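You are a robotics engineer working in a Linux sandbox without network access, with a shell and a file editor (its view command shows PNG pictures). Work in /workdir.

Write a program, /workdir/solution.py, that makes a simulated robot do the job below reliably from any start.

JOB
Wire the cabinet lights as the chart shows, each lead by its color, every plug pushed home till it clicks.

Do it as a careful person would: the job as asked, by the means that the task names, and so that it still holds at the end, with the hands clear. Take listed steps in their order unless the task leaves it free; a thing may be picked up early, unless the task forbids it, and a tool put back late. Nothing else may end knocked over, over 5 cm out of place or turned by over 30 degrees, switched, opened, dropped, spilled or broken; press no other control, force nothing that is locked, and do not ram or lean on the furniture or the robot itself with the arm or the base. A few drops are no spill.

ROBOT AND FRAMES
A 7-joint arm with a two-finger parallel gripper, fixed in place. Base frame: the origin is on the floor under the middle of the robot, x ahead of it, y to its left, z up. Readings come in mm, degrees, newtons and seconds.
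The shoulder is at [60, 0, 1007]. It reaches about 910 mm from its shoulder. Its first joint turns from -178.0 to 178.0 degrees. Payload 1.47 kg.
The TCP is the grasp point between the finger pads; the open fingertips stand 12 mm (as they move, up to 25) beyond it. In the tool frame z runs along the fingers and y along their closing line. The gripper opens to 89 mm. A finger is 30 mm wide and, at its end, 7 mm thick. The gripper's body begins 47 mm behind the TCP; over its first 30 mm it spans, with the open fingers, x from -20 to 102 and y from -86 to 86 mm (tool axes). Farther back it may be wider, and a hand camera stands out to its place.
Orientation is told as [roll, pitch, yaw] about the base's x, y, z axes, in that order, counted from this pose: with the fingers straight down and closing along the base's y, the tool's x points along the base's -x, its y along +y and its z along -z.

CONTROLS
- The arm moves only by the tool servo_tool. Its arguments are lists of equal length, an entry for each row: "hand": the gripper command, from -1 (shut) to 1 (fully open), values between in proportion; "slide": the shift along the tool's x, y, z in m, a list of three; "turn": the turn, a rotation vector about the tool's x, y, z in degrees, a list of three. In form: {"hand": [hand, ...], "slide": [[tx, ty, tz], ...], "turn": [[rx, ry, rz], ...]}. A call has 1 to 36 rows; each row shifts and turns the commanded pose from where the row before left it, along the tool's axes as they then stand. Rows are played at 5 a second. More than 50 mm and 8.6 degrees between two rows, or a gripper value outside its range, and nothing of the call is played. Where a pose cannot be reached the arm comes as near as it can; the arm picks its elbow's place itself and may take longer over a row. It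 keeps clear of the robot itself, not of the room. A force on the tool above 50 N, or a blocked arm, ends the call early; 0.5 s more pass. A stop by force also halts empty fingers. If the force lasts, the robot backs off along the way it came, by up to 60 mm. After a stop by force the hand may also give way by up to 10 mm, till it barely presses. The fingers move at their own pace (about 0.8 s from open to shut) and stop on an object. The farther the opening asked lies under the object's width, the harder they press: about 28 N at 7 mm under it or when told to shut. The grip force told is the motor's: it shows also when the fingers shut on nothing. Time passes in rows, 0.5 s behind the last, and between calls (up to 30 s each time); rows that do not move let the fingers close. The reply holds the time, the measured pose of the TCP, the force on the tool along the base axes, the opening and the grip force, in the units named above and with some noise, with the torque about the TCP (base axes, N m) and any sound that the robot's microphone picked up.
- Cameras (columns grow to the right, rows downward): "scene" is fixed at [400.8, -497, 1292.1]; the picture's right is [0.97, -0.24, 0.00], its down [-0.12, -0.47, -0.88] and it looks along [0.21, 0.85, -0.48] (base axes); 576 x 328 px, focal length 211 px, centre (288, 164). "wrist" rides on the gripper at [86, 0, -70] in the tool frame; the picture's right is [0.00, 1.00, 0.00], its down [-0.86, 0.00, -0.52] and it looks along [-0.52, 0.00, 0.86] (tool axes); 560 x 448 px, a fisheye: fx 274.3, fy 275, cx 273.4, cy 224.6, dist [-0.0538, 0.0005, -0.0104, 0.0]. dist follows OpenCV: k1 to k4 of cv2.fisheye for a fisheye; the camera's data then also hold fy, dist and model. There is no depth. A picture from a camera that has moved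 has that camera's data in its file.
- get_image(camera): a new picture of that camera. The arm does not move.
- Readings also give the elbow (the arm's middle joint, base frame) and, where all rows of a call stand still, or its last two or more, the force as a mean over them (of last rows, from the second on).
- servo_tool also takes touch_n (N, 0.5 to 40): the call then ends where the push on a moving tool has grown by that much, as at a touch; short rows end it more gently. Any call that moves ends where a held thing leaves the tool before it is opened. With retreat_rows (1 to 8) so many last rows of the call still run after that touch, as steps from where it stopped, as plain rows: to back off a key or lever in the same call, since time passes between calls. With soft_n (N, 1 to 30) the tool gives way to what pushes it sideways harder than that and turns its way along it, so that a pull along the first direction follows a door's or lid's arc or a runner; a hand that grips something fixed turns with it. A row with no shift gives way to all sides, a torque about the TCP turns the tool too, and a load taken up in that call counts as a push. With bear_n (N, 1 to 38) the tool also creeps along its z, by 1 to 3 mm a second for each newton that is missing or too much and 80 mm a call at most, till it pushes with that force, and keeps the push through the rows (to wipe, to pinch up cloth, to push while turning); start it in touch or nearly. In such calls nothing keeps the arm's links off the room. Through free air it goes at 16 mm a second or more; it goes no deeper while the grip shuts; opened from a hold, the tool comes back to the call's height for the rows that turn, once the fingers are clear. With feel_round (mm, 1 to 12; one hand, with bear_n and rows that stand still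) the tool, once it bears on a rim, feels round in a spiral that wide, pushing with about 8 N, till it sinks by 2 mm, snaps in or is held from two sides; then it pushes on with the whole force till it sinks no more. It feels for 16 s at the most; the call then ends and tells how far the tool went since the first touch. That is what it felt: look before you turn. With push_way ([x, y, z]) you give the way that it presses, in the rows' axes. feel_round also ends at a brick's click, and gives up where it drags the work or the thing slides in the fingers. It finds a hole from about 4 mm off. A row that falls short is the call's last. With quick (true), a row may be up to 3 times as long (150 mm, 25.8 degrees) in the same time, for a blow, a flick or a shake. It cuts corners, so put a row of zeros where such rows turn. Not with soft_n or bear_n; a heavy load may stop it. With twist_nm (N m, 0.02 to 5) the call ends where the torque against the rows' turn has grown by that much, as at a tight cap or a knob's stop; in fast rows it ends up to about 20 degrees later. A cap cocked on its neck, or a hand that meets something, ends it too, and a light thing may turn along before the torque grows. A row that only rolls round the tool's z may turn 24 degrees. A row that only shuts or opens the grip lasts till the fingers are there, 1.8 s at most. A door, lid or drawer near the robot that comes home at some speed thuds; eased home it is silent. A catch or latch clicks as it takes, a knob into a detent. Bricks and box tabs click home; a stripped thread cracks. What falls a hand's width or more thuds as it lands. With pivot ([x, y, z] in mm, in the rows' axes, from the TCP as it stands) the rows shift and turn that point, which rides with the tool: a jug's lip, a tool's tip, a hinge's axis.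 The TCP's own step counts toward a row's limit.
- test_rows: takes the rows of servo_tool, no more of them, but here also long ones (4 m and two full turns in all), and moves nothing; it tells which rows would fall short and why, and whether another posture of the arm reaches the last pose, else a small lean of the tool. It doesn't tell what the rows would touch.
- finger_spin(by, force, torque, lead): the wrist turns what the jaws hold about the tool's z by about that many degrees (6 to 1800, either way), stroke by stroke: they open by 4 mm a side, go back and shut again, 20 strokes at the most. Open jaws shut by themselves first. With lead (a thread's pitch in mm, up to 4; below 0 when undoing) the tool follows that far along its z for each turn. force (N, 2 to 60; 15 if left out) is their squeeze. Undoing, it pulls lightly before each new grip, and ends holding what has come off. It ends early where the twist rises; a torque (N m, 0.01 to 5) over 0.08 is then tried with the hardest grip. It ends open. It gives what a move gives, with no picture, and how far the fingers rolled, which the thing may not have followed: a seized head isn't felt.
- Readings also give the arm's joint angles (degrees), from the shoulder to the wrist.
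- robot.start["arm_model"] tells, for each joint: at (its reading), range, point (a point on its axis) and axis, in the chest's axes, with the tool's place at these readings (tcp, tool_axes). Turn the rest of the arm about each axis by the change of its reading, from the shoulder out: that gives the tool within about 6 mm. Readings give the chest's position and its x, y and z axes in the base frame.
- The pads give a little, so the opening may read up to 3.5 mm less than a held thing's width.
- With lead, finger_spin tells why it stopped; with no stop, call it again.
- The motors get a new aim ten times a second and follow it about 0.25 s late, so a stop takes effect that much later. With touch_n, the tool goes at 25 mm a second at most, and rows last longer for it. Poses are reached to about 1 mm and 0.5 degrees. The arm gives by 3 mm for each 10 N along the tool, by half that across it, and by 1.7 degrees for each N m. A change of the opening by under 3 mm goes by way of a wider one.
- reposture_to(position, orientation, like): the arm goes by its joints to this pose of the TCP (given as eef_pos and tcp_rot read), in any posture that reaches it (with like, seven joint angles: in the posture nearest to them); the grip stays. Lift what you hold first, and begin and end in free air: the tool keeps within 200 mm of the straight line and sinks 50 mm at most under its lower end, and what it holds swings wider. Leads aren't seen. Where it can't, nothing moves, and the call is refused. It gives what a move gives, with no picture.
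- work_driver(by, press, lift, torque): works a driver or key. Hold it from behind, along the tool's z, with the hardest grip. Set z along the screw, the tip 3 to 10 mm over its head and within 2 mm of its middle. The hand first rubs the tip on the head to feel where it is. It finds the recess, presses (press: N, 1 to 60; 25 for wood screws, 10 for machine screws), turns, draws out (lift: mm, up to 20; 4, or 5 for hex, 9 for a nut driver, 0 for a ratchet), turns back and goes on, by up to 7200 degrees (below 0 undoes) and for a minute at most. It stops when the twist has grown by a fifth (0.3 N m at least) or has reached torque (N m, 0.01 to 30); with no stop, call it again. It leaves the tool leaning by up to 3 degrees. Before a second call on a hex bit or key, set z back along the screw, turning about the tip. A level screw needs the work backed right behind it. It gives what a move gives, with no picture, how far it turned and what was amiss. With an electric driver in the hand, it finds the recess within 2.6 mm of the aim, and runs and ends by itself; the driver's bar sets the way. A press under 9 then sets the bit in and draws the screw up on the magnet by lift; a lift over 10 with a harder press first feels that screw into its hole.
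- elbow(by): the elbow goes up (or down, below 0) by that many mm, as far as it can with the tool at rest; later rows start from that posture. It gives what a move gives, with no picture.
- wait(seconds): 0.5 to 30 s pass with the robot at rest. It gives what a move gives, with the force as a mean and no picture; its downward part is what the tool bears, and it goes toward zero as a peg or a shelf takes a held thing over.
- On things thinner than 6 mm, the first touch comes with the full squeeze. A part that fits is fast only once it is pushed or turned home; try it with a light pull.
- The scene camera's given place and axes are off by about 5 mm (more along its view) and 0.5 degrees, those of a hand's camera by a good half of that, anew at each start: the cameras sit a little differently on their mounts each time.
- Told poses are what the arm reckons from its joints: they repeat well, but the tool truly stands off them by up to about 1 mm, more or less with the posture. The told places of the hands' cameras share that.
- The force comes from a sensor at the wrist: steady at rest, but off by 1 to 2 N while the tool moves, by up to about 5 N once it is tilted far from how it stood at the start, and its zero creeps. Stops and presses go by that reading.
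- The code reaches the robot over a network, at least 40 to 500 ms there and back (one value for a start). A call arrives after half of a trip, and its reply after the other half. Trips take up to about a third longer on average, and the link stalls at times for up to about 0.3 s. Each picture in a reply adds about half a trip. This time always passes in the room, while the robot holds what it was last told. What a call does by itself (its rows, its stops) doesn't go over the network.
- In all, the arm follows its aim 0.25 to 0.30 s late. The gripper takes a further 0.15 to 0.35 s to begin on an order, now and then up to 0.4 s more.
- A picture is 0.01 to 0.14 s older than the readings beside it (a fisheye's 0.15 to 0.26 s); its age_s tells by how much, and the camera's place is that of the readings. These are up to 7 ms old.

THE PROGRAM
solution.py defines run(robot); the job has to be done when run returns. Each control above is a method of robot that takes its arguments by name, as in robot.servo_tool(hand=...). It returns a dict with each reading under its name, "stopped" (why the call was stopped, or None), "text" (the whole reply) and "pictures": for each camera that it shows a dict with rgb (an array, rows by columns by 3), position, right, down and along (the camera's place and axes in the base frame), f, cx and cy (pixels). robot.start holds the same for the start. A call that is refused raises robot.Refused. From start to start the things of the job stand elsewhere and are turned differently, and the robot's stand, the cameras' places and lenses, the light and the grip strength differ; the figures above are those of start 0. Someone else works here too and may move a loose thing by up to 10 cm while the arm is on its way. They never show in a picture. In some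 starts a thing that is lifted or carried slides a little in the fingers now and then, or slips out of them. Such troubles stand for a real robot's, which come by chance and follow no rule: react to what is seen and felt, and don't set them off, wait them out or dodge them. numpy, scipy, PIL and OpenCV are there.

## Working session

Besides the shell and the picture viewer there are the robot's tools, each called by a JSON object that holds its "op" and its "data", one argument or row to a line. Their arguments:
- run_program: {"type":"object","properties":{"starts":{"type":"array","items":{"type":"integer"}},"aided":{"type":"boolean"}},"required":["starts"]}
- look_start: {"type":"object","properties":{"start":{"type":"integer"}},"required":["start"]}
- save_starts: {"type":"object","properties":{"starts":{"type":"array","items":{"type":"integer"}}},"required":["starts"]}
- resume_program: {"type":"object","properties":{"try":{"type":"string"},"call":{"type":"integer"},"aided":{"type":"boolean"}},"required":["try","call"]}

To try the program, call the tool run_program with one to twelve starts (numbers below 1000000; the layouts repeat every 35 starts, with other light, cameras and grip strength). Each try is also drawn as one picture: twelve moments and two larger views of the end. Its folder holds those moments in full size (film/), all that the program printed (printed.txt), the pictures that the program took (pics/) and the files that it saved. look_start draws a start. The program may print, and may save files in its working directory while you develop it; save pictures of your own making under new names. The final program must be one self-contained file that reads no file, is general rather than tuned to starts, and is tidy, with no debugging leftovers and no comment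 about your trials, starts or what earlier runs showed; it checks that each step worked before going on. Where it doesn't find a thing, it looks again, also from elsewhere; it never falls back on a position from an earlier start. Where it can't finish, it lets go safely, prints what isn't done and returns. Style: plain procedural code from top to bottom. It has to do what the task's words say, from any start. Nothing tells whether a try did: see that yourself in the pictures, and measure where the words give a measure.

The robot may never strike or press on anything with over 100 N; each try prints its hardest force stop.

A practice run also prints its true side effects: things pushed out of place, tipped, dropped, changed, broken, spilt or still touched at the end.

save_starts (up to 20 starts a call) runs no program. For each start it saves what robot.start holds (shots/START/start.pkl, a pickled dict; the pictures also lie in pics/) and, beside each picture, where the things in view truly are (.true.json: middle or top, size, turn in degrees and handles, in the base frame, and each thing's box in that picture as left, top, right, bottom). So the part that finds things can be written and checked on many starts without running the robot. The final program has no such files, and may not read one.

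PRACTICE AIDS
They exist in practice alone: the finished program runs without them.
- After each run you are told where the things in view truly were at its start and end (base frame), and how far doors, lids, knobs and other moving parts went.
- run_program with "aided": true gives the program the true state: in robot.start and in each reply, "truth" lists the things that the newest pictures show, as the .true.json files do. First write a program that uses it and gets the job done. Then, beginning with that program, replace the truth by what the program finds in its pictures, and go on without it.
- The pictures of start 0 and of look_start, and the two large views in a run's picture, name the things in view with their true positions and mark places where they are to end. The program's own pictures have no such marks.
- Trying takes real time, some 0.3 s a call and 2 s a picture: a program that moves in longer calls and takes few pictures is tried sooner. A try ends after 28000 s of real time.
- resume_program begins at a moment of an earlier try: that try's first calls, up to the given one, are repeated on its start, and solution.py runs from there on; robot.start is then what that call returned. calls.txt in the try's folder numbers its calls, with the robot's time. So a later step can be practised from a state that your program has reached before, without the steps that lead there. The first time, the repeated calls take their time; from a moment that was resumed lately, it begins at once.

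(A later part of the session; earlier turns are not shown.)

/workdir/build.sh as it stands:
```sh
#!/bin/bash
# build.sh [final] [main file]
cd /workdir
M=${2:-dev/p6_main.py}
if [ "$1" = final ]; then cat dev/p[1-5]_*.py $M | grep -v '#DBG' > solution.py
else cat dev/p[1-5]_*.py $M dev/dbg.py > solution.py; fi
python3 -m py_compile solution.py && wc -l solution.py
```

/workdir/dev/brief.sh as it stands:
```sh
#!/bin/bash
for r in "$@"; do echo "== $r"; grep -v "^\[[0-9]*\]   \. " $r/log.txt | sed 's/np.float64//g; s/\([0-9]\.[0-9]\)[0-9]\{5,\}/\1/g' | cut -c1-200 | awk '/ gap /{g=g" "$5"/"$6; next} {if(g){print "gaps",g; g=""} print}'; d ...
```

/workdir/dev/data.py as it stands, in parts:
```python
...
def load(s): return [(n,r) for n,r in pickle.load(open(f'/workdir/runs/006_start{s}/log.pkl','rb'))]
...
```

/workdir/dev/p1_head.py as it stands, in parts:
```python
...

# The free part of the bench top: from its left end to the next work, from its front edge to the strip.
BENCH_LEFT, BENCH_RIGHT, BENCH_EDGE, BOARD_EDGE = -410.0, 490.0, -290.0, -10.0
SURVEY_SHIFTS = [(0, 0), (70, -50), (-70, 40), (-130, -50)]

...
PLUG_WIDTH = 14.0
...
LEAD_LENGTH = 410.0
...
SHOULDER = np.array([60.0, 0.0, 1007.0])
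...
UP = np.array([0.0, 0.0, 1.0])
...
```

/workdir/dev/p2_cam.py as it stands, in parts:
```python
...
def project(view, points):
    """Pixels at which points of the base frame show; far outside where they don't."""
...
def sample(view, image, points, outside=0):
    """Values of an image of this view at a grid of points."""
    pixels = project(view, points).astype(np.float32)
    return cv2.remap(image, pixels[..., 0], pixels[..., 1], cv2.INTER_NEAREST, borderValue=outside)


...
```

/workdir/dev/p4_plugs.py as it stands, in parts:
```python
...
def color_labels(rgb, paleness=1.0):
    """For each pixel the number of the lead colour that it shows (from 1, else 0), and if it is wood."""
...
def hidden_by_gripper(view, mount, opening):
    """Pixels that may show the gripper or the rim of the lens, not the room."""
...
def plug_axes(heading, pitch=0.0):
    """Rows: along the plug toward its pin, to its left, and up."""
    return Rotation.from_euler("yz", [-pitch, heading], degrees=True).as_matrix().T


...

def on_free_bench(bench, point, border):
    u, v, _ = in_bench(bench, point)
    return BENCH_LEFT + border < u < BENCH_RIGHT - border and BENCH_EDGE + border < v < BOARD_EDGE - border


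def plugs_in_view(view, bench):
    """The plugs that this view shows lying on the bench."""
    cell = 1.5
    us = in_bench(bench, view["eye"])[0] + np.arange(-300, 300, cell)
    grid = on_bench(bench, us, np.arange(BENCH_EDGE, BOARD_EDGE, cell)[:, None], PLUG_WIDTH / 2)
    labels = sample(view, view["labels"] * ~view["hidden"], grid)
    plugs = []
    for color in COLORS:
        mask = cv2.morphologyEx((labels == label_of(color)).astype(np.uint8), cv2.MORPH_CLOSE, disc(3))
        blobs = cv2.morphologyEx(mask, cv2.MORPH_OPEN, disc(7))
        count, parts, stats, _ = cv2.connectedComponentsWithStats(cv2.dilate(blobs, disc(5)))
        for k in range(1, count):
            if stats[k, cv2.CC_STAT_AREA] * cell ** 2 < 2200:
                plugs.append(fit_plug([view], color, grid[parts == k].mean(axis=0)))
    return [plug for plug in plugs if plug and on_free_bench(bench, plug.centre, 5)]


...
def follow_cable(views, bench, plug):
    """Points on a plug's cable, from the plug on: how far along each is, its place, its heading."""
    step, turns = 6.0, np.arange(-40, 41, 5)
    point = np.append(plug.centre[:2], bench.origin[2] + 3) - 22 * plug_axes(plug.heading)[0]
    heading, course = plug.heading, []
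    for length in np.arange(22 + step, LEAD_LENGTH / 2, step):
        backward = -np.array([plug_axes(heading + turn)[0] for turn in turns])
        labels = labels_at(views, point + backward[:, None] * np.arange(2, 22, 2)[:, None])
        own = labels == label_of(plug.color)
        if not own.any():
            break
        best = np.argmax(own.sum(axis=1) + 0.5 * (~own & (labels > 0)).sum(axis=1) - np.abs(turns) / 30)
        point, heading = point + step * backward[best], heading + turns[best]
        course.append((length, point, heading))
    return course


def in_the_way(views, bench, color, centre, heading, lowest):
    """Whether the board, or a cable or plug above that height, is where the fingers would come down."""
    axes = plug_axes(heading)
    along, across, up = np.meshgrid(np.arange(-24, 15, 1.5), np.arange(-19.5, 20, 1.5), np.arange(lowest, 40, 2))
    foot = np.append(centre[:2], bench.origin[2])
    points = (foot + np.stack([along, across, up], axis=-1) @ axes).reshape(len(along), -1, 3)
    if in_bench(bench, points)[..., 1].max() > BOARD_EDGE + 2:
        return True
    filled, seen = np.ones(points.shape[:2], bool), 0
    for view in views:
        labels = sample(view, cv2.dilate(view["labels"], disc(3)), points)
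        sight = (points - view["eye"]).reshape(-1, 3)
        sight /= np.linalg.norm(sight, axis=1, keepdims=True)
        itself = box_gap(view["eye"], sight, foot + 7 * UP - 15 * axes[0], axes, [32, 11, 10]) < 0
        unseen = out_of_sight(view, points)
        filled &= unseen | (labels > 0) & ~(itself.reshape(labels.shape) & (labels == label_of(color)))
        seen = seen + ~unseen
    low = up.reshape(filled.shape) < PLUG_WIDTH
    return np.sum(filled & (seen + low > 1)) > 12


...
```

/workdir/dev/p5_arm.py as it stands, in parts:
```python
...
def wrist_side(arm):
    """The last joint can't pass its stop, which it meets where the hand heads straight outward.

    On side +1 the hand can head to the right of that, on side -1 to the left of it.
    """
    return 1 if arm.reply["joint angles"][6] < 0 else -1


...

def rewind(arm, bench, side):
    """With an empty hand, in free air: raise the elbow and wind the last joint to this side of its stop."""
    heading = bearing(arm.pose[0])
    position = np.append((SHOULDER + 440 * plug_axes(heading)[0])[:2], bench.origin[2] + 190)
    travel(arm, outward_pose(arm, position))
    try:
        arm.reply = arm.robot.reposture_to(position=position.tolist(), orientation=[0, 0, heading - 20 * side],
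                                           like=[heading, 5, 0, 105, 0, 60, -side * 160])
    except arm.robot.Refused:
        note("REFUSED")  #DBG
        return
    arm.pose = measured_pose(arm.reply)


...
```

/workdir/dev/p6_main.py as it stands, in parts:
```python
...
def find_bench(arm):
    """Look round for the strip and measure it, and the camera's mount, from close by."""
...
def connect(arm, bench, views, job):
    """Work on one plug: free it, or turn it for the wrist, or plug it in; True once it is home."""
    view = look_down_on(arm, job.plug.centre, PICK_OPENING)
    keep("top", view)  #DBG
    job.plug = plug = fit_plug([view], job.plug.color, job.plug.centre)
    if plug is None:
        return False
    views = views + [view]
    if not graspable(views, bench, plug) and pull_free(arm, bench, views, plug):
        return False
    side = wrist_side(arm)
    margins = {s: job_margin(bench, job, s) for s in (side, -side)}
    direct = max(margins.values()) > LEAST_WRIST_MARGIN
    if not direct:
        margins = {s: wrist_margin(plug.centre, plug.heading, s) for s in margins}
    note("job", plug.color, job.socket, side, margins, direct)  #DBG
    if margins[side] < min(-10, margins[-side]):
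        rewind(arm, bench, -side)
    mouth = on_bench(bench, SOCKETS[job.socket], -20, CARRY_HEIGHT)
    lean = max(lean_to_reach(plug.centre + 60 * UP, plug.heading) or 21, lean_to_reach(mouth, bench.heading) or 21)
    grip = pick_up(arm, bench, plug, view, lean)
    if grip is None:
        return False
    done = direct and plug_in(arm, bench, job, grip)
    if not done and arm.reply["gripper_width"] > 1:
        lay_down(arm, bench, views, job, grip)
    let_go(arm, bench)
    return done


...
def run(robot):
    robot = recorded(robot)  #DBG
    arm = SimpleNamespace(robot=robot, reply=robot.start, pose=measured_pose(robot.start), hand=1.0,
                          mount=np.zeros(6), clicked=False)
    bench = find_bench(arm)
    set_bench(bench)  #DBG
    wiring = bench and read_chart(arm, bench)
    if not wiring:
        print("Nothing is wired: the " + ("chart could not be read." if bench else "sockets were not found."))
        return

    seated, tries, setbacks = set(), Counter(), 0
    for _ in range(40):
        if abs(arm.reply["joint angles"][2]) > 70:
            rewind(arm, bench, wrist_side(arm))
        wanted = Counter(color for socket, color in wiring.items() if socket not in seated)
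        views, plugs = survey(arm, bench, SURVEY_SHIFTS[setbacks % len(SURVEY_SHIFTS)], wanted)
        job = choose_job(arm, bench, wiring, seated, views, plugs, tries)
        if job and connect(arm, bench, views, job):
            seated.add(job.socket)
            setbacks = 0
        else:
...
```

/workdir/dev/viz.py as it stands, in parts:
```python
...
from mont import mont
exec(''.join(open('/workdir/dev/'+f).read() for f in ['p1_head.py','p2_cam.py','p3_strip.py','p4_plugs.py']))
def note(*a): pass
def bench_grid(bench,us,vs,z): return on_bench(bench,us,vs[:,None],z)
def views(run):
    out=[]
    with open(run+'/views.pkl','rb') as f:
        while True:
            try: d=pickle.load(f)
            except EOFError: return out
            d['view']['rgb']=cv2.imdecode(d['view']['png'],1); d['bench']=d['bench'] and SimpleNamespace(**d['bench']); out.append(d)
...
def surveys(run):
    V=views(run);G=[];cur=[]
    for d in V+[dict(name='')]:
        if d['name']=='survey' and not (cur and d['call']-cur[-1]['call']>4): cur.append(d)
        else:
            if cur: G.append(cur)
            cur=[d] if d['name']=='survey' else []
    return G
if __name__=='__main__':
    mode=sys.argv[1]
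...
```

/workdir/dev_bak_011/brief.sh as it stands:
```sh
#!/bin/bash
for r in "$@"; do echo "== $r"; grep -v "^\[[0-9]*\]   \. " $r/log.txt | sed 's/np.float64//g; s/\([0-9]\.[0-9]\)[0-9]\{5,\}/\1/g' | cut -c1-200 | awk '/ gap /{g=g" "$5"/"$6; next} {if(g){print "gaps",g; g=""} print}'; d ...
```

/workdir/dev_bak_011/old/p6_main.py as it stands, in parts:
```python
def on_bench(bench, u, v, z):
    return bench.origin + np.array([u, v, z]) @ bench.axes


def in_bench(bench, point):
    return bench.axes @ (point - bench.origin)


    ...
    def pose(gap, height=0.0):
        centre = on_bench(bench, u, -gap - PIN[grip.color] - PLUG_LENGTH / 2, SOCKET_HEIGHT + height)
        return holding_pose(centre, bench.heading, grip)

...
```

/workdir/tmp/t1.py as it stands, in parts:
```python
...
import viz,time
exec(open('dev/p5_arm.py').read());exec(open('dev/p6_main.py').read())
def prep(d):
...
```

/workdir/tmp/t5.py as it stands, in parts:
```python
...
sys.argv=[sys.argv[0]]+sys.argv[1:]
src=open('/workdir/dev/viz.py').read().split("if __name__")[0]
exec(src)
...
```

View /workdir/tmp/show.png

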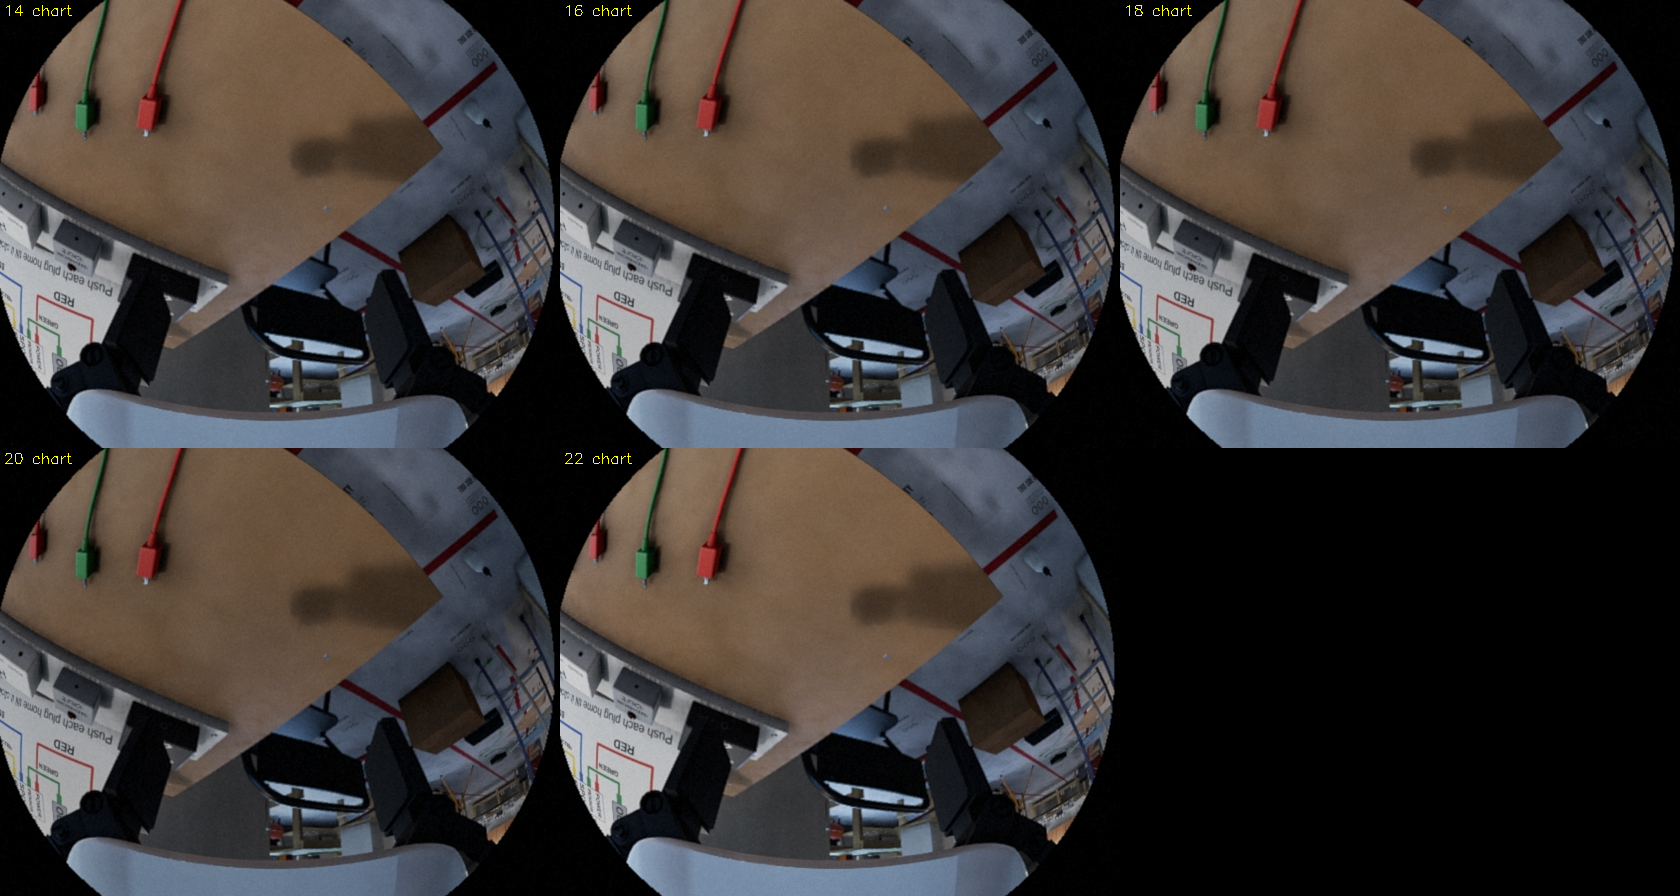

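```bash
cd /workdir && dev/brief.sh runs/013_start7375 | grep -E "strip|survey|jobs|PULL" | head -30; python3 dev/viz.py v runs/013_start7375 survey 0,23 0,0,560,448 1; cp tmp/show.png tmp/show2.png; python3 dev/viz.py s runs/013_start9478;  dev/brief.sh runs/013_start9478 | grep -E "survey|jobs|PULL"
```

```text
[12] strip [181.  633.6 740.4] 44.98 [ 0.1 -0.4 -2.7 -0.2  0.1  0.2] 7
[22] survey b(293,-71,28,0.82) g(-166,-109,3,0.84) g(-33,-96,4,0.83) r(-73,-58,-5,0.85) r(-204,-47,-2,0.82) y(45,-164,25,0.84) y(165,-109,24,0.80)
[22] jobs driver OUT:0.0 hub POWER:0.5 sensor OUT:0.0 hub SENSOR:0.2 hub BAR:0.2 bar IN:0.2 spot IN:5.1
[43] survey b(293,-71,28,0.82) g(-167,-109,0,0.84) g(-34,-96,4,0.83) r(-73,-58,-9,0.84) y(44,-165,25,0.84) y(165,-109,24,0.80)
[43] jobs hub POWER:1.3 sensor OUT:0.0 hub SENSOR:0.2 hub BAR:0.2 bar IN:0.2 spot IN:5.1
[64] survey b(293,-71,28,0.82) g(-33,-96,3,0.83) r(-74,-57,-15,0.84) y(44,-165,25,0.84) y(165,-110,24,0.80)
[64] jobs hub POWER:0.3 hub SENSOR:1.2 hub BAR:0.2 bar IN:0.2 spot IN:5.1
[87] survey b(293,-70,28,0.83) g(-33,-96,4,0.85) r(-74,-57,-16,0.84) y(165,-108,15,0.81)
[87] jobs hub POWER:0.3 hub SENSOR:1.0 bar IN:0.0 spot IN:4.9
[108] survey b(293,-71,28,0.82) g(-33,-96,4,0.85) r(-74,-57,-15,0.84)
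[108] jobs hub POWER:0.3 hub SENSOR:1.0 spot IN:0.9
[129] survey b(293,-71,29,0.83) g(-34,-97,4,0.85)
[129] jobs hub SENSOR:0.0 spot IN:0.9
[150] survey b(293,-71,28,0.83)
[150] jobs spot IN:0.9
[171] survey
[171] jobs
[177] survey
[177] jobs
[183] survey
[183] jobs
[189] survey
[189] jobs
[195] survey
[195] jobs
[221] survey
[221] jobs
[227] survey
[227] jobs
[233] survey
[22] survey b(103,-181,2,0.88) b(234,-177,2,0.82) g(128,-117,8,0.86) g(-3,-133,8,0.84) r(-230,-66,-7,0.83) r(-361,-50,-6,0.83) y(177,-61,-15,0.82) y(49,-27,-15,0.77)
[22] jobs driver OUT:0.0 hub POWER:0.9 sensor OUT:1.0 hub SENSOR:1.7 hub BAR:0.7 bar IN:1.1 hub SPOT:6.9 spot IN:4.9
[43] survey b(103,-180,0,0.88) b(234,-177,2,0.82) g(128,-117,8,0.86) g(-3,-133,8,0.84) r(-229,-66,0,0.82) y(177,-60,-15,0.82) y(50,-27,-15,0.76)
[43] jobs hub POWER:0.0 sensor OUT:1.0 hub SENSOR:1.7 hub BAR:0.7 bar IN:1.0 hub SPOT:7.0 spot IN:4.9
[64] survey b(103,-181,-1,0.89) b(234,-177,2,0.82) g(128,-117,8,0.86) g(-3,-134,8,0.83) y(177,-61,-16,0.81) y(50,-27,-16,0.76)
[64] jobs sensor OUT:1.0 hub SENSOR:1.7 hub BAR:0.8 bar IN:1.1 hub SPOT:7.0 spot IN:4.9
[85] survey b(103,-181,-1,0.88) b(234,-177,2,0.82) g(128,-117,8,0.86) g(-3,-134,8,0.83) y(177,-61,-15,0.82)
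[85] jobs sensor OUT:1.0 hub SENSOR:1.7 bar IN:2.2 hub SPOT:6.4 spot IN:4.9
[106] survey b(102,-180,0,0.89) b(234,-177,2,0.82) g(145,-150,-31,0.86) y(177,-61,-14,0.82)
[106] jobs hub SENSOR:1.5 bar IN:2.2 hub SPOT:6.3 spot IN:4.9
[108] PULL FREE green 154.0 [  18.8 -162.1    3. ] [-114.9  -85.6    3. ] -119.79
[123] survey b(17,-105,-22,0.88) b(230,-175,-48,0.85) g(23,-136,-57,0.87) y(175,-60,-32,0.79)
[123] jobs hub SENSOR:2.1 bar IN:0.2 hub SPOT:6.9 spot IN:5.3
[144] survey b(25,-109,-11,0.85) b(230,-174,-49,0.82) g(34,-137,-41,0.88)
[144] jobs hub SENSOR:2.0 hub SPOT:3.0 spot IN:1.3
[169] survey b(35,-114,41,0.79) g(87,-137,-59,0.86)
[169] jobs hub SENSOR:2.2 hub SPOT:2.0
[171] PULL FREE blue 124.0 [ 137.4 -174.4    3. ] [ 261.4 -173.     3. ] 90.65
[186] survey b(141,-146,74,0.86) g(149,-131,-84,0.87)
[186] jobs hub SENSOR:2.2 hub SPOT:3.0
[188] PULL FREE green 52.0 [  96.6 -134.3    3. ] [  44.8 -138.2    3. ] 94.32
[203] survey b(140,-147,77,0.82) g(96,-134,-77,0.87)
[203] jobs hub SENSOR:2.7 hub SPOT:2.8
[205] PULL FREE green 64.0 [  33.4 -148.9    3. ] [ -28.1 -166.8    3. ] 106.22
[220] survey b(97,-123,51,0.84) g(33,-134,-56,0.86)
[220] jobs hub SENSOR:3.2 hub SPOT:2.0
[222] PULL FREE blue 46.0 [ 133.  -151.6    3. ] [ 169.3 -179.9    3. ] 52.09
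[237] survey b(133,-153,54,0.85) g(34,-133,-56,0.88)
[237] jobs hub SENSOR:3.2 hub SPOT:1.0
[258] survey g(34,-134,-55,0.88)
[258] jobs hub SENSOR:3.2
[260] PULL FREE green 46.0 [  -4.5 -159.     3. ] [ -42.6 -184.7    3. ] 123.92
[275] survey g(-4,-162,-49,0.84)
[275] jobs hub SENSOR:2.2
[314] survey y(30,-85,165,0.65)
```

View /workdir/tmp/show2.png

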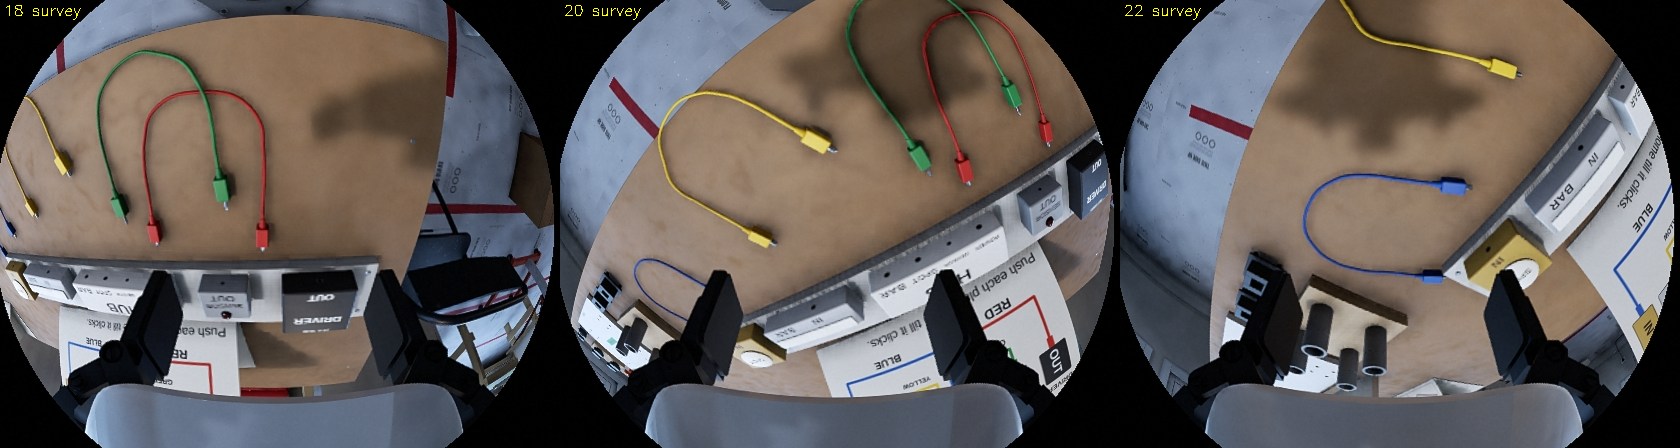

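View /workdir/tmp/show.png

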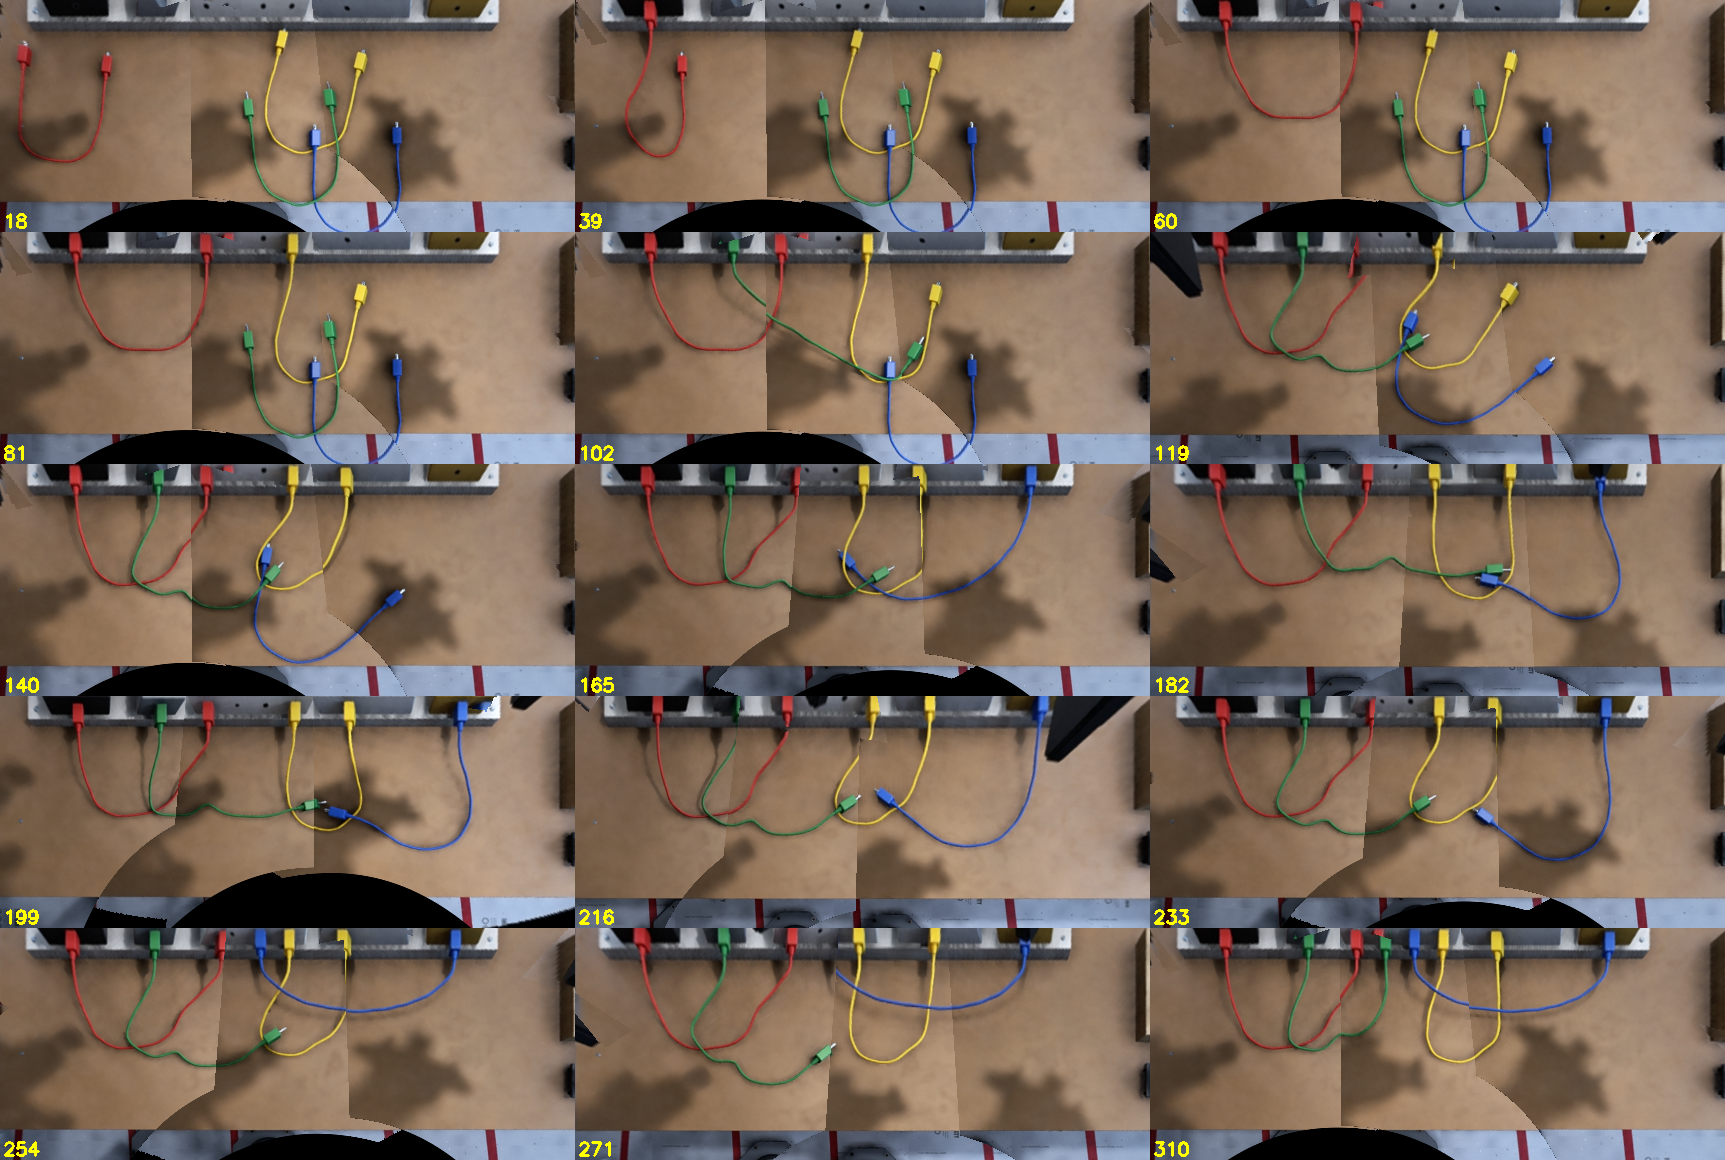

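```bash
cd /workdir && cat dev/data.py; ls shots/0 shots/0/pics; python3 -c "
import json;print(json.dumps(json.load(open('shots/0/pics/000_scene.true.json')))[:900])"; ls tmp | head -80
```

```text
import pickle,numpy as np
ST=[0,1,2,3,4,5,6,7,9,11,14,21]
def load(s): return [(n,r) for n,r in pickle.load(open(f'/workdir/runs/006_start{s}/log.pkl','rb'))]
def pics(s): return [r['pictures']['wrist'] for n,r in load(s) if n!='last']
shots/0:
pics
start.pkl

shots/0/pics:
000_scene.json
000_scene.png
000_scene.true.json
000_wrist.json
000_wrist.png
000_wrist.true.json
{"time_s": 0.0, "things": [{"name": "red lead", "centre": [200.0, 539.0, 743.0], "corners": [[224.0, 481.0, 742.0], [298.0, 579.0, 747.0], [183.0, 644.0, 747.0], [137.0, 530.0, 742.0]], "top_z": 747.0, "box": [189, 158, 221, 173]}, {"name": "red plug", "centre": [193.0, 662.0, 747.0], "size": [14.0, 14.0, 46.0], "yaw": -29.0, "tilt": 90, "foot_top_z": [740.0, 754.0]}, {"name": "red plug", "centre": [308.0, 597.0, 747.0], "size": [14.0, 14.0, 46.0], "yaw": -29.0, "tilt": 90, "foot_top_z": [740.0, 754.0]}, {"name": "green lead", "centre": [382.0, 306.0, 743.0], "corners": [[488.0, 305.0, 747.0], [407.0, 409.0, 747.0], [324.0, 321.0, 742.0], [381.0, 245.0, 742.0]], "top_z": 747.0, "box": [226, 174, 263, 196]}, {"name": "green plug", "centre": [425.0, 423.0, 747.0], "size": [14.0, 14.0, 50.0], "yaw": -52.0, "tilt": 90, "foot_top_z": [740.0, 754.0]}, {"name": "green plug", "centre": [506.0, 3
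c.py
col.py
col2.py
fing.py
lay.py
log.txt
m_scene0.png
m_scene1.png
m_wrist0.png
m_wrist1.png
mont.py
o0.png
o1.png
o2.png
obs.pkl
ortho0.py
pf.py
pl.py
reach.py
show.png
show.py
show2.png
show51.png
st.py
st2.py
strips.pkl
t1.py
t2.py
t3.py
t4.py
t5.py
tri.py
tri2.py
v.py
```

{"op": "save_starts", "data": {
  "starts": [1068,20001,31417,42424,53535,64646,75757,86868,97979,101010,212121,323232,434343,545454,656565,767676,878787,989898,123456,654321]
}}

```text
shots/1068: start.pkl, pics/000_scene.true.json, pics/000_wrist.true.json
shots/20001: start.pkl, pics/000_scene.true.json, pics/000_wrist.true.json
shots/31417: start.pkl, pics/000_scene.true.json, pics/000_wrist.true.json
shots/42424: start.pkl, pics/000_scene.true.json, pics/000_wrist.true.json
shots/53535: start.pkl, pics/000_scene.true.json, pics/000_wrist.true.json
shots/64646: start.pkl, pics/000_scene.true.json, pics/000_wrist.true.json
shots/75757: start.pkl, pics/000_scene.true.json, pics/000_wrist.true.json
shots/86868: start.pkl, pics/000_scene.true.json, pics/000_wrist.true.json
shots/97979: start.pkl, pics/000_scene.true.json, pics/000_wrist.true.json
shots/101010: start.pkl, pics/000_scene.true.json, pics/000_wrist.true.json
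shots/212121: start.pkl, pics/000_scene.true.json, pics/000_wrist.true.json
shots/323232: start.pkl, pics/000_scene.true.json, pics/000_wrist.true.json
shots/434343: start.pkl, pics/000_scene.true.json, pics/000_wrist.true.json
shots/545454: start.pkl, pics/000_scene.true.json, pics/000_wrist.true.json
shots/656565: start.pkl, pics/000_scene.true.json, pics/000_wrist.true.json
shots/767676: start.pkl, pics/000_scene.true.json, pics/000_wrist.true.json
shots/878787: start.pkl, pics/000_scene.true.json, pics/000_wrist.true.json
shots/989898: start.pkl, pics/000_scene.true.json, pics/000_wrist.true.json
shots/123456: start.pkl, pics/000_scene.true.json, pics/000_wrist.true.json
shots/654321: start.pkl, pics/000_scene.true.json, pics/000_wrist.true.json
```

```bash
cd /workdir && python3 - <<'E'
import pickle,glob,numpy as np
for f in sorted(glob.glob('shots/*/start.pkl'),key=lambda s:(int(s.split('/')[1])%35,int(s.split('/')[1]))):
    n=int(f.split('/')[1])
    if n<35: continue
    d=pickle.load(open(f,'rb'))
    print(n,n%35,np.round(d['joint angles']).astype(int).tolist(),np.round(d['eef_pos']).astype(int).tolist(),d['tcp_rot'],np.round(d['elbow']).astype(int).tolist(),d['chest position'])
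E
python3 - <<'E'
src=open('/workdir/dev/viz.py').read().split("if __name__")[0]
exec(src)
# ortho of the board's ends at height 14
V=[d for d in views('/workdir/runs/013_start7375') if d['name']=='survey']
ims=[]
for d,(u0,u1) in ((V[0],(-450,-250)),(V[2],(300,620))):
    b=d['bench'];g=bench_grid(b,np.arange(u0,u1,.5),np.arange(150,-300,-.5),7.0)
    px=project(d['view'],g).astype('f4');im=cv2.remap(d['view']['rgb'],px[...,0],px[...,1],cv2.INTER_CUBIC)[:,:,::-1].copy()
    for u in range(-450,650,50):
        cv2.line(im,(2*(u-u0),0),(2*(u-u0),900),(0,255,255),1);cv2.putText(im,str(u),(2*(u-u0)+2,12),0,.4,(0,0,255),1)
    for v in range(-300,150,50):
        cv2.line(im,(0,2*(150-v)),(900,2*(150-v)),(0,255,255),1);cv2.putText(im,str(v),(2,2*(150-v)-2),0,.4,(0,0,255),1)
    ims.append(im)
cv2.imwrite('/workdir/tmp/show.png',np.hstack(ims))
E
```

```text
101010 0 [81, -64, -49, 126, -44, 103, -138] [391, -24, 1047] [0.0, 0.0, 0.0] [61, -252, 1165] [0.2, -0.1, 1007.0]
656565 0 [57, -3, 0, 96, 0, 87, -123] [310, 385, 1112] [0.0, 0.0, 0.0] [80, 31, 1302] [-0.0, -0.1, 1007.1]
64646 1 [68, -37, -36, 123, -21, 88, -141] [378, 102, 1083] [0.0, -0.1, 0.1] [36, -144, 1266] [-0.3, -0.2, 1007.1]
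42424 4 [82, 68, -121, 118, 56, 104, 134] [463, 12, 1021] [0.2, 0.0, -0.1] [141, 253, 1141] [-0.0, 0.1, 1006.9]
323232 7 [93, 6, 0, 93, 0, 81, -87] [30, 509, 1071] [0.0, 0.0, 0.0] [55, 83, 1293] [-0.1, 0.1, 1006.9]
878787 7 [84, -22, 1, 116, 0, 86, -96] [96, 361, 1103] [0.0, 0.0, 0.0] [53, -60, 1298] [0.1, 0.2, 1007.1]
123456 11 [64, -39, -25, 129, -15, 87, -135] [330, 142, 1074] [0.0, 0.0, 0.0] [16, -140, 1266] [0.1, 0.1, 1006.9]
97979 14 [44, -12, -3, 106, 0, 86, -139] [376, 270, 1108] [0.0, 0.0, -0.1] [56, -7, 1305] [-0.2, 0.1, 1007.1]
545454 14 [76, -14, 2, 110, 0, 84, -103] [147, 393, 1100] [0.0, 0.0, 0.0] [53, -21, 1304] [0.1, 0.0, 1007.0]
20001 16 [65, -37, -28, 123, -16, 90, -138] [350, 128, 1100] [0.0, 0.0, -0.1] [25, -135, 1270] [-0.1, 0.2, 1006.9]
75757 17 [74, -56, -42, 118, -36, 107, -144] [371, -35, 1115] [-0.1, -0.2, 0.1] [31, -223, 1202] [0.0, 0.0, 1007.0]
1068 18 [-99, -56, 50, 122, 41, 99, 122] [394, -100, 1060] [0.0, 0.0, 0.0] [136, 216, 1197] [0.1, 0.1, 1006.9]
53535 20 [56, -18, -36, 119, -11, 77, -156] [452, 100, 1047] [0.0, 0.0, -0.1] [56, -60, 1299] [0.2, -0.0, 1006.9]
212121 21 [90, -34, -69, 118, -32, 78, -147] [488, 49, 1006] [-0.1, 0.0, 0.0] [110, -149, 1260] [-0.1, 0.1, 1007.1]
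767676 21 [76, -49, -45, 127, -32, 91, -138] [389, 50, 1054] [0.1, -0.1, 0.0] [51, -199, 1228] [-0.2, 0.0, 1007.0]
31417 22 [61, -26, -23, 120, -10, 84, -139] [364, 184, 1086] [0.1, 0.0, 0.0] [36, -86, 1291] [-0.2, 0.0, 1006.9]
434343 28 [74, -20, -1, 125, 0, 74, -107] [169, 362, 1036] [0.0, 0.0, 0.1] [47, -47, 1301] [-0.1, 0.1, 1006.9]
989898 28 [26, 1, 5, 94, 0, 85, -149] [472, 247, 1100] [0.0, 0.0, 0.0] [109, 29, 1299] [-0.0, 0.1, 1007.1]
654321 31 [80, -55, -45, 116, -37, 105, -141] [392, -9, 1111] [0.0, 0.0, 0.1] [61, -221, 1207] [-0.1, -0.0, 1007.1]
86868 33 [-110, -49, 76, 106, 47, 90, 139] [532, -49, 1015] [0.0, 0.0, 0.0] [179, 183, 1210] [0.1, 0.0, 1007.0]
```

View /workdir/tmp/show.png

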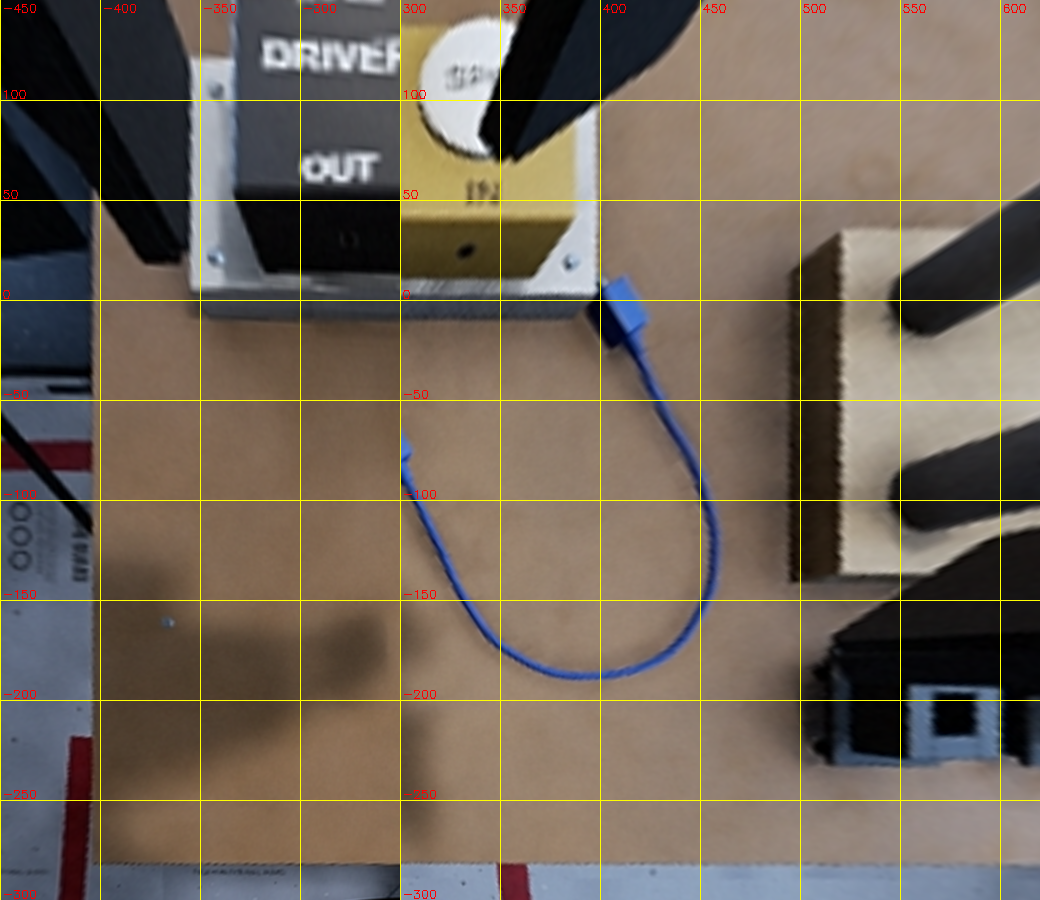

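```bash
cd /workdir && python3 - <<'E'
def sub(f,a,b,n=1):
    s=open(f).read()
    assert s.count(a)==n,(f,a,s.count(a))
    open(f,'w').write(s.replace(a,b))
P1,P4,P5,P6=['dev/'+n for n in('p1_head.py','p4_plugs.py','p5_arm.py','p6_main.py')]
sub(P1,'''# The free part of the bench top: from its left end to the next work, from its front edge to the strip.
BENCH_LEFT, BENCH_RIGHT, BENCH_EDGE, BOARD_EDGE = -410.0, 490.0, -290.0, -10.0
''','''# This job's part of the bench top, and the board on it that carries the devices.
BENCH_LEFT, BENCH_RIGHT, BENCH_FRONT, BENCH_BACK = -410.0, 490.0, -290.0, 100.0
BOARD_LEFT, BOARD_RIGHT, BOARD_FRONT = -350.0, 390.0, -10.0
''')
sub(P4,'''def on_free_bench(bench, point, border):
    u, v, _ = in_bench(bench, point)
    return BENCH_LEFT + border < u < BENCH_RIGHT - border and BENCH_EDGE + border < v < BOARD_EDGE - border
''','''def board_gap(bench, points):
    """How far points lie in front of the board or beside it; below 0 where they are over it."""
    u, v, _ = np.moveaxis(in_bench(bench, points), -1, 0)
    return np.max([BOARD_FRONT - v, BOARD_LEFT - u, u - BOARD_RIGHT], axis=0)


def on_free_bench(bench, point, border):
    u, v, _ = in_bench(bench, point)
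    return min(u - BENCH_LEFT, BENCH_RIGHT - u, v - BENCH_FRONT, BENCH_BACK - v, board_gap(bench, point)) > border
''')
sub(P4,'''    grid = on_bench(bench, us, np.arange(BENCH_EDGE, BOARD_EDGE, cell)[:, None], PLUG_WIDTH / 2)
    labels = sample(view, view["labels"] * ~view["hidden"], grid)
''','''    grid = on_bench(bench, us, np.arange(BENCH_FRONT, BENCH_BACK, cell)[:, None], PLUG_WIDTH / 2)
    labels = sample(view, view["labels"] * ~view["hidden"], grid) * (board_gap(bench, grid) > 0)
''')
sub(P4,"in_bench(bench, points)[..., 1].max() > BOARD_EDGE + 2","board_gap(bench, points).min() < -2")
sub(P4,"np.arange(22 + step, LEAD_LENGTH / 2, step)","np.arange(22 + step, 0.6 * LEAD_LENGTH, step)")
sub(P5,'''def rewind(arm, bench, side):''','''def rewind(arm, side):''')
sub(P5,'''    position = np.append((SHOULDER + 440 * plug_axes(heading)[0])[:2], bench.origin[2] + 190)
''','''    position = SHOULDER + 440 * plug_axes(heading)[0] + max(-75, arm.pose[0][2] - SHOULDER[2]) * UP
''')
sub(P6,"rewind(arm, bench, ","rewind(arm, ",3)
sub(P6,'''        if abs(arm.reply["joint angles"][2]) > 70:''','''        if setbacks or abs(arm.reply["joint angles"][2]) > 70:''')
sub(P6,'''    bench = find_bench(arm)
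''','''    rewind(arm, wrist_side(arm))
    bench = find_bench(arm)
''')
E
./build.sh && cat > tmp/t6.py <<'E'
import sys,glob,time
src=open('/workdir/dev/viz.py').read().split("if __name__")[0]
exec(src)
from collections import Counter
for run in sys.argv[1:]:
    out=[]
    for G in surveys(run):
        for d in G:
            v=d['view'];v['labels'],v['wood']=color_labels(v['rgb']);v['hidden']=hidden_by_gripper(v,np.zeros(6),d['last']['gripper_width'])
            for p in plugs_in_view(v,d['bench']):
                q=in_bench(d['bench'],p.centre)
                if q[1]>-15 or p.match<0.68: out.append(f"{d['call']}:{p.color[0]}({q[0]:.0f},{q[1]:.0f},{p.match:.2f})")
    print(run.split('start')[-1],*out,flush=True)
E
nproc; ls -d runs/013_* runs/012_* | grep -v 1068 | OMP_NUM_THREADS=1 xargs -P 4 -n 1 python3 tmp/t6.py
```

```text
912 solution.py
2
38 39:y(80,-94,0.51) 60:y(80,-95,0.53) 83:y(79,-97,0.53) 152:y(44,-118,0.50) 152:y(38,-38,0.51) 190:y(147,-18,0.50) 227:y(47,-101,0.51) 227:y(37,-16,0.57)
40 18:y(41,-83,0.59) 39:y(41,-83,0.64) 60:y(41,-84,0.61) 81:y(41,-83,0.63) 102:y(43,-83,0.56) 104:y(173,-97,0.68) 125:y(36,-46,0.50) 146:y(36,-43,0.50) 171:y(86,-64,0.53) 204:y(35,-17,0.58)
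37 104:y(65,-157,0.50) 104:y(40,-101,0.54) 125:y(64,-155,0.51) 125:y(36,-46,0.51) 150:y(44,-109,0.57) 171:y(65,-156,0.50) 171:y(44,-108,0.56) 171:y(36,-15,0.59) 205:y(53,-128,0.54) 238:y(21,-102,0.54)
41 18:y(28,-82,0.66) 39:y(27,-83,0.68) 125:y(36,-34,0.53) 171:y(35,-17,0.59) 206:y(52,-125,0.59) 206:y(41,-19,0.59)
43 18:y(44,-239,0.57) 39:y(50,-110,0.64) 64:y(91,-54,0.60) 64:y(92,-53,0.59) 81:y(91,-52,0.63) 108:y(91,-41,0.51) 125:y(36,-35,0.50) 146:y(91,-41,0.54) 167:y(69,-102,0.65) 167:y(89,-51,0.66) 171:y(47,-117,0.58)
44 18:y(18,-175,0.57) 39:y(18,-176,0.58) 60:y(20,-172,0.57) 171:y(36,-52,0.51) 204:y(48,-100,0.50) 204:y(38,-16,0.58) 208:y(91,-42,0.58)
42 18:y(25,-38,0.55) 18:b(105,-74,0.66) 39:y(24,-38,0.57) 39:b(105,-74,0.66) 60:y(24,-38,0.57) 60:b(105,-75,0.65) 85:b(105,-74,0.65)
45 18:y(19,-108,0.65) 39:y(20,-107,0.63) 148:g(101,-82,0.65)
46 20:g(-9,-75,0.66) 41:g(-9,-75,0.67) 43:r(-310,-49,0.51) 62:g(-9,-75,0.67) 83:g(-9,-75,0.66) 83:y(29,-156,0.68) 127:y(41,-164,0.52) 127:y(36,-24,0.53) 148:y(36,-26,0.52) 169:y(36,-32,0.52) 206:y(51,-127,0.50) 206:y(36,-16,0.60)
50 18:g(-2,-55,0.62) 18:y(68,-107,0.67) 39:g(-3,-54,0.64) 39:y(69,-104,0.66) 60:g(-3,-55,0.67) 60:y(68,-107,0.66) 81:g(-3,-55,0.65) 81:y(69,-106,0.67) 175:y(91,-15,0.50) 208:y(44,-105,0.51) 208:y(35,-16,0.60)
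51 18:y(60,-135,0.57) 39:y(60,-135,0.56) 60:y(60,-136,0.58) 81:y(58,-136,0.60) 123:b(263,-71,0.64) 142:y(5,-203,0.61) 178:b(263,-71,0.66)
52 18:g(93,-122,0.62) 39:y(28,-97,0.58) 43:g(94,-122,0.57) 64:b(349,-164,0.67) 66:y(41,-161,0.58) 85:b(349,-164,0.66) 104:y(33,-18,0.52) 152:y(48,-125,0.53) 173:y(50,-126,0.51) 173:y(45,-118,0.52) 206:y(46,-123,0.53)
10531 18:y(38,-74,0.66) 39:y(38,-75,0.65) 60:y(39,-74,0.64) 110:y(34,-50,0.56) 131:y(33,-46,0.57)
11582 18:g(92,-174,0.61) 18:y(46,-111,0.62) 39:g(92,-174,0.60) 39:y(46,-111,0.64) 60:g(92,-174,0.58) 60:y(45,-111,0.58) 62:y(167,-55,0.68) 81:y(46,-112,0.61) 102:y(48,-111,0.53) 125:y(35,-16,0.51) 146:y(35,-21,0.51) 184:y(78,-141,0.51)
2119 60:y(38,-20,0.57) 85:y(37,-36,0.53) 106:y(31,-88,0.64) 106:y(38,-17,0.58) 128:y(23,-53,0.56) 191:y(34,-16,0.58) 226:y(58,-147,0.56) 226:y(50,-130,0.64)
12608 18:y(51,-110,0.65) 39:y(52,-110,0.63) 64:y(94,-53,0.60) 81:y(93,-53,0.63) 104:y(75,-71,0.50) 104:y(82,-61,0.64) 108:y(44,-204,0.67) 108:y(25,-145,0.56) 208:y(-2,-133,0.52) 208:y(-10,-85,0.52)
4222 60:y(28,-82,0.58) 85:y(39,-26,0.52) 108:g(-37,-109,0.52) 108:y(16,-184,0.59) 125:g(-38,-108,0.56) 146:g(-38,-107,0.52) 171:g(-38,-108,0.53) 171:y(26,-110,0.55) 206:y(25,-70,0.61)
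3171 18:y(37,-73,0.62) 39:g(91,-47,0.68) 39:y(36,-73,0.61) 85:y(35,-72,0.61) 106:y(35,-72,0.60) 127:y(-8,-56,0.64)
5273 18:y(70,-52,0.61) 39:y(70,-50,0.60) 60:y(69,-52,0.61) 104:y(30,-99,0.52)
6324 18:y(65,-209,0.51) 18:y(59,-38,0.65) 39:y(74,-195,0.51) 39:y(58,-38,0.67) 41:r(-305,-70,0.56) 64:g(-29,-73,0.64) 83:y(32,-179,0.52) 85:y(58,-39,0.57) 87:y(57,-39,0.57) 108:y(59,-38,0.54) 125:y(58,-38,0.57) 146:y(59,-38,0.53) 161:y(86,-61,0.56) 205:y(12,-141,0.51) 205:b(155,-37,0.67) 259:y(-1,-95,0.54)
8426 24:g(105,-78,0.66) 41:y(38,-16,0.59) 45:r(-377,-10,0.79) 45:g(105,-78,0.66) 62:r(-377,-11,0.80) 83:r(-377,-11,0.80) 87:y(39,-16,0.60) 106:y(36,-37,0.51) 127:y(36,-37,0.50) 150:r(-241,-32,0.63) 175:y(83,-174,0.58) 192:y(152,-39,0.51) 231:y(40,-96,0.66)
7375 20:y(166,-108,0.65) 22:b(409,-6,0.77) 39:y(42,-166,0.66) 41:y(166,-109,0.60) 43:b(409,-6,0.79) 60:y(43,-165,0.68) 62:y(168,-108,0.60) 64:b(409,-6,0.79) 83:b(408,-6,0.80) 104:b(408,-6,0.79) 129:y(38,-16,0.53) 129:b(409,-6,0.79) 150:b(409,-6,0.80) 167:b(408,-6,0.80) 177:b(408,-5,0.80) 189:b(410,-6,0.80) 191:b(409,-6,0.80) 217:b(408,-5,0.79) 229:b(410,-6,0.79) 239:b(408,-6,0.79) 241:b(408,-6,0.80) 253:b(410,-7,0.79) 279:b(408,-6,0.80)
9478 22:y(31,-85,0.60) 81:y(39,-24,0.52) 106:y(39,-24,0.54) 123:y(120,-141,0.56) 140:y(38,-16,0.56) 165:y(30,-121,0.54) 169:b(37,-107,0.52) 182:y(62,-133,0.55) 186:g(146,-133,0.67) 275:y(147,-39,0.50) 310:y(30,-85,0.65)
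```

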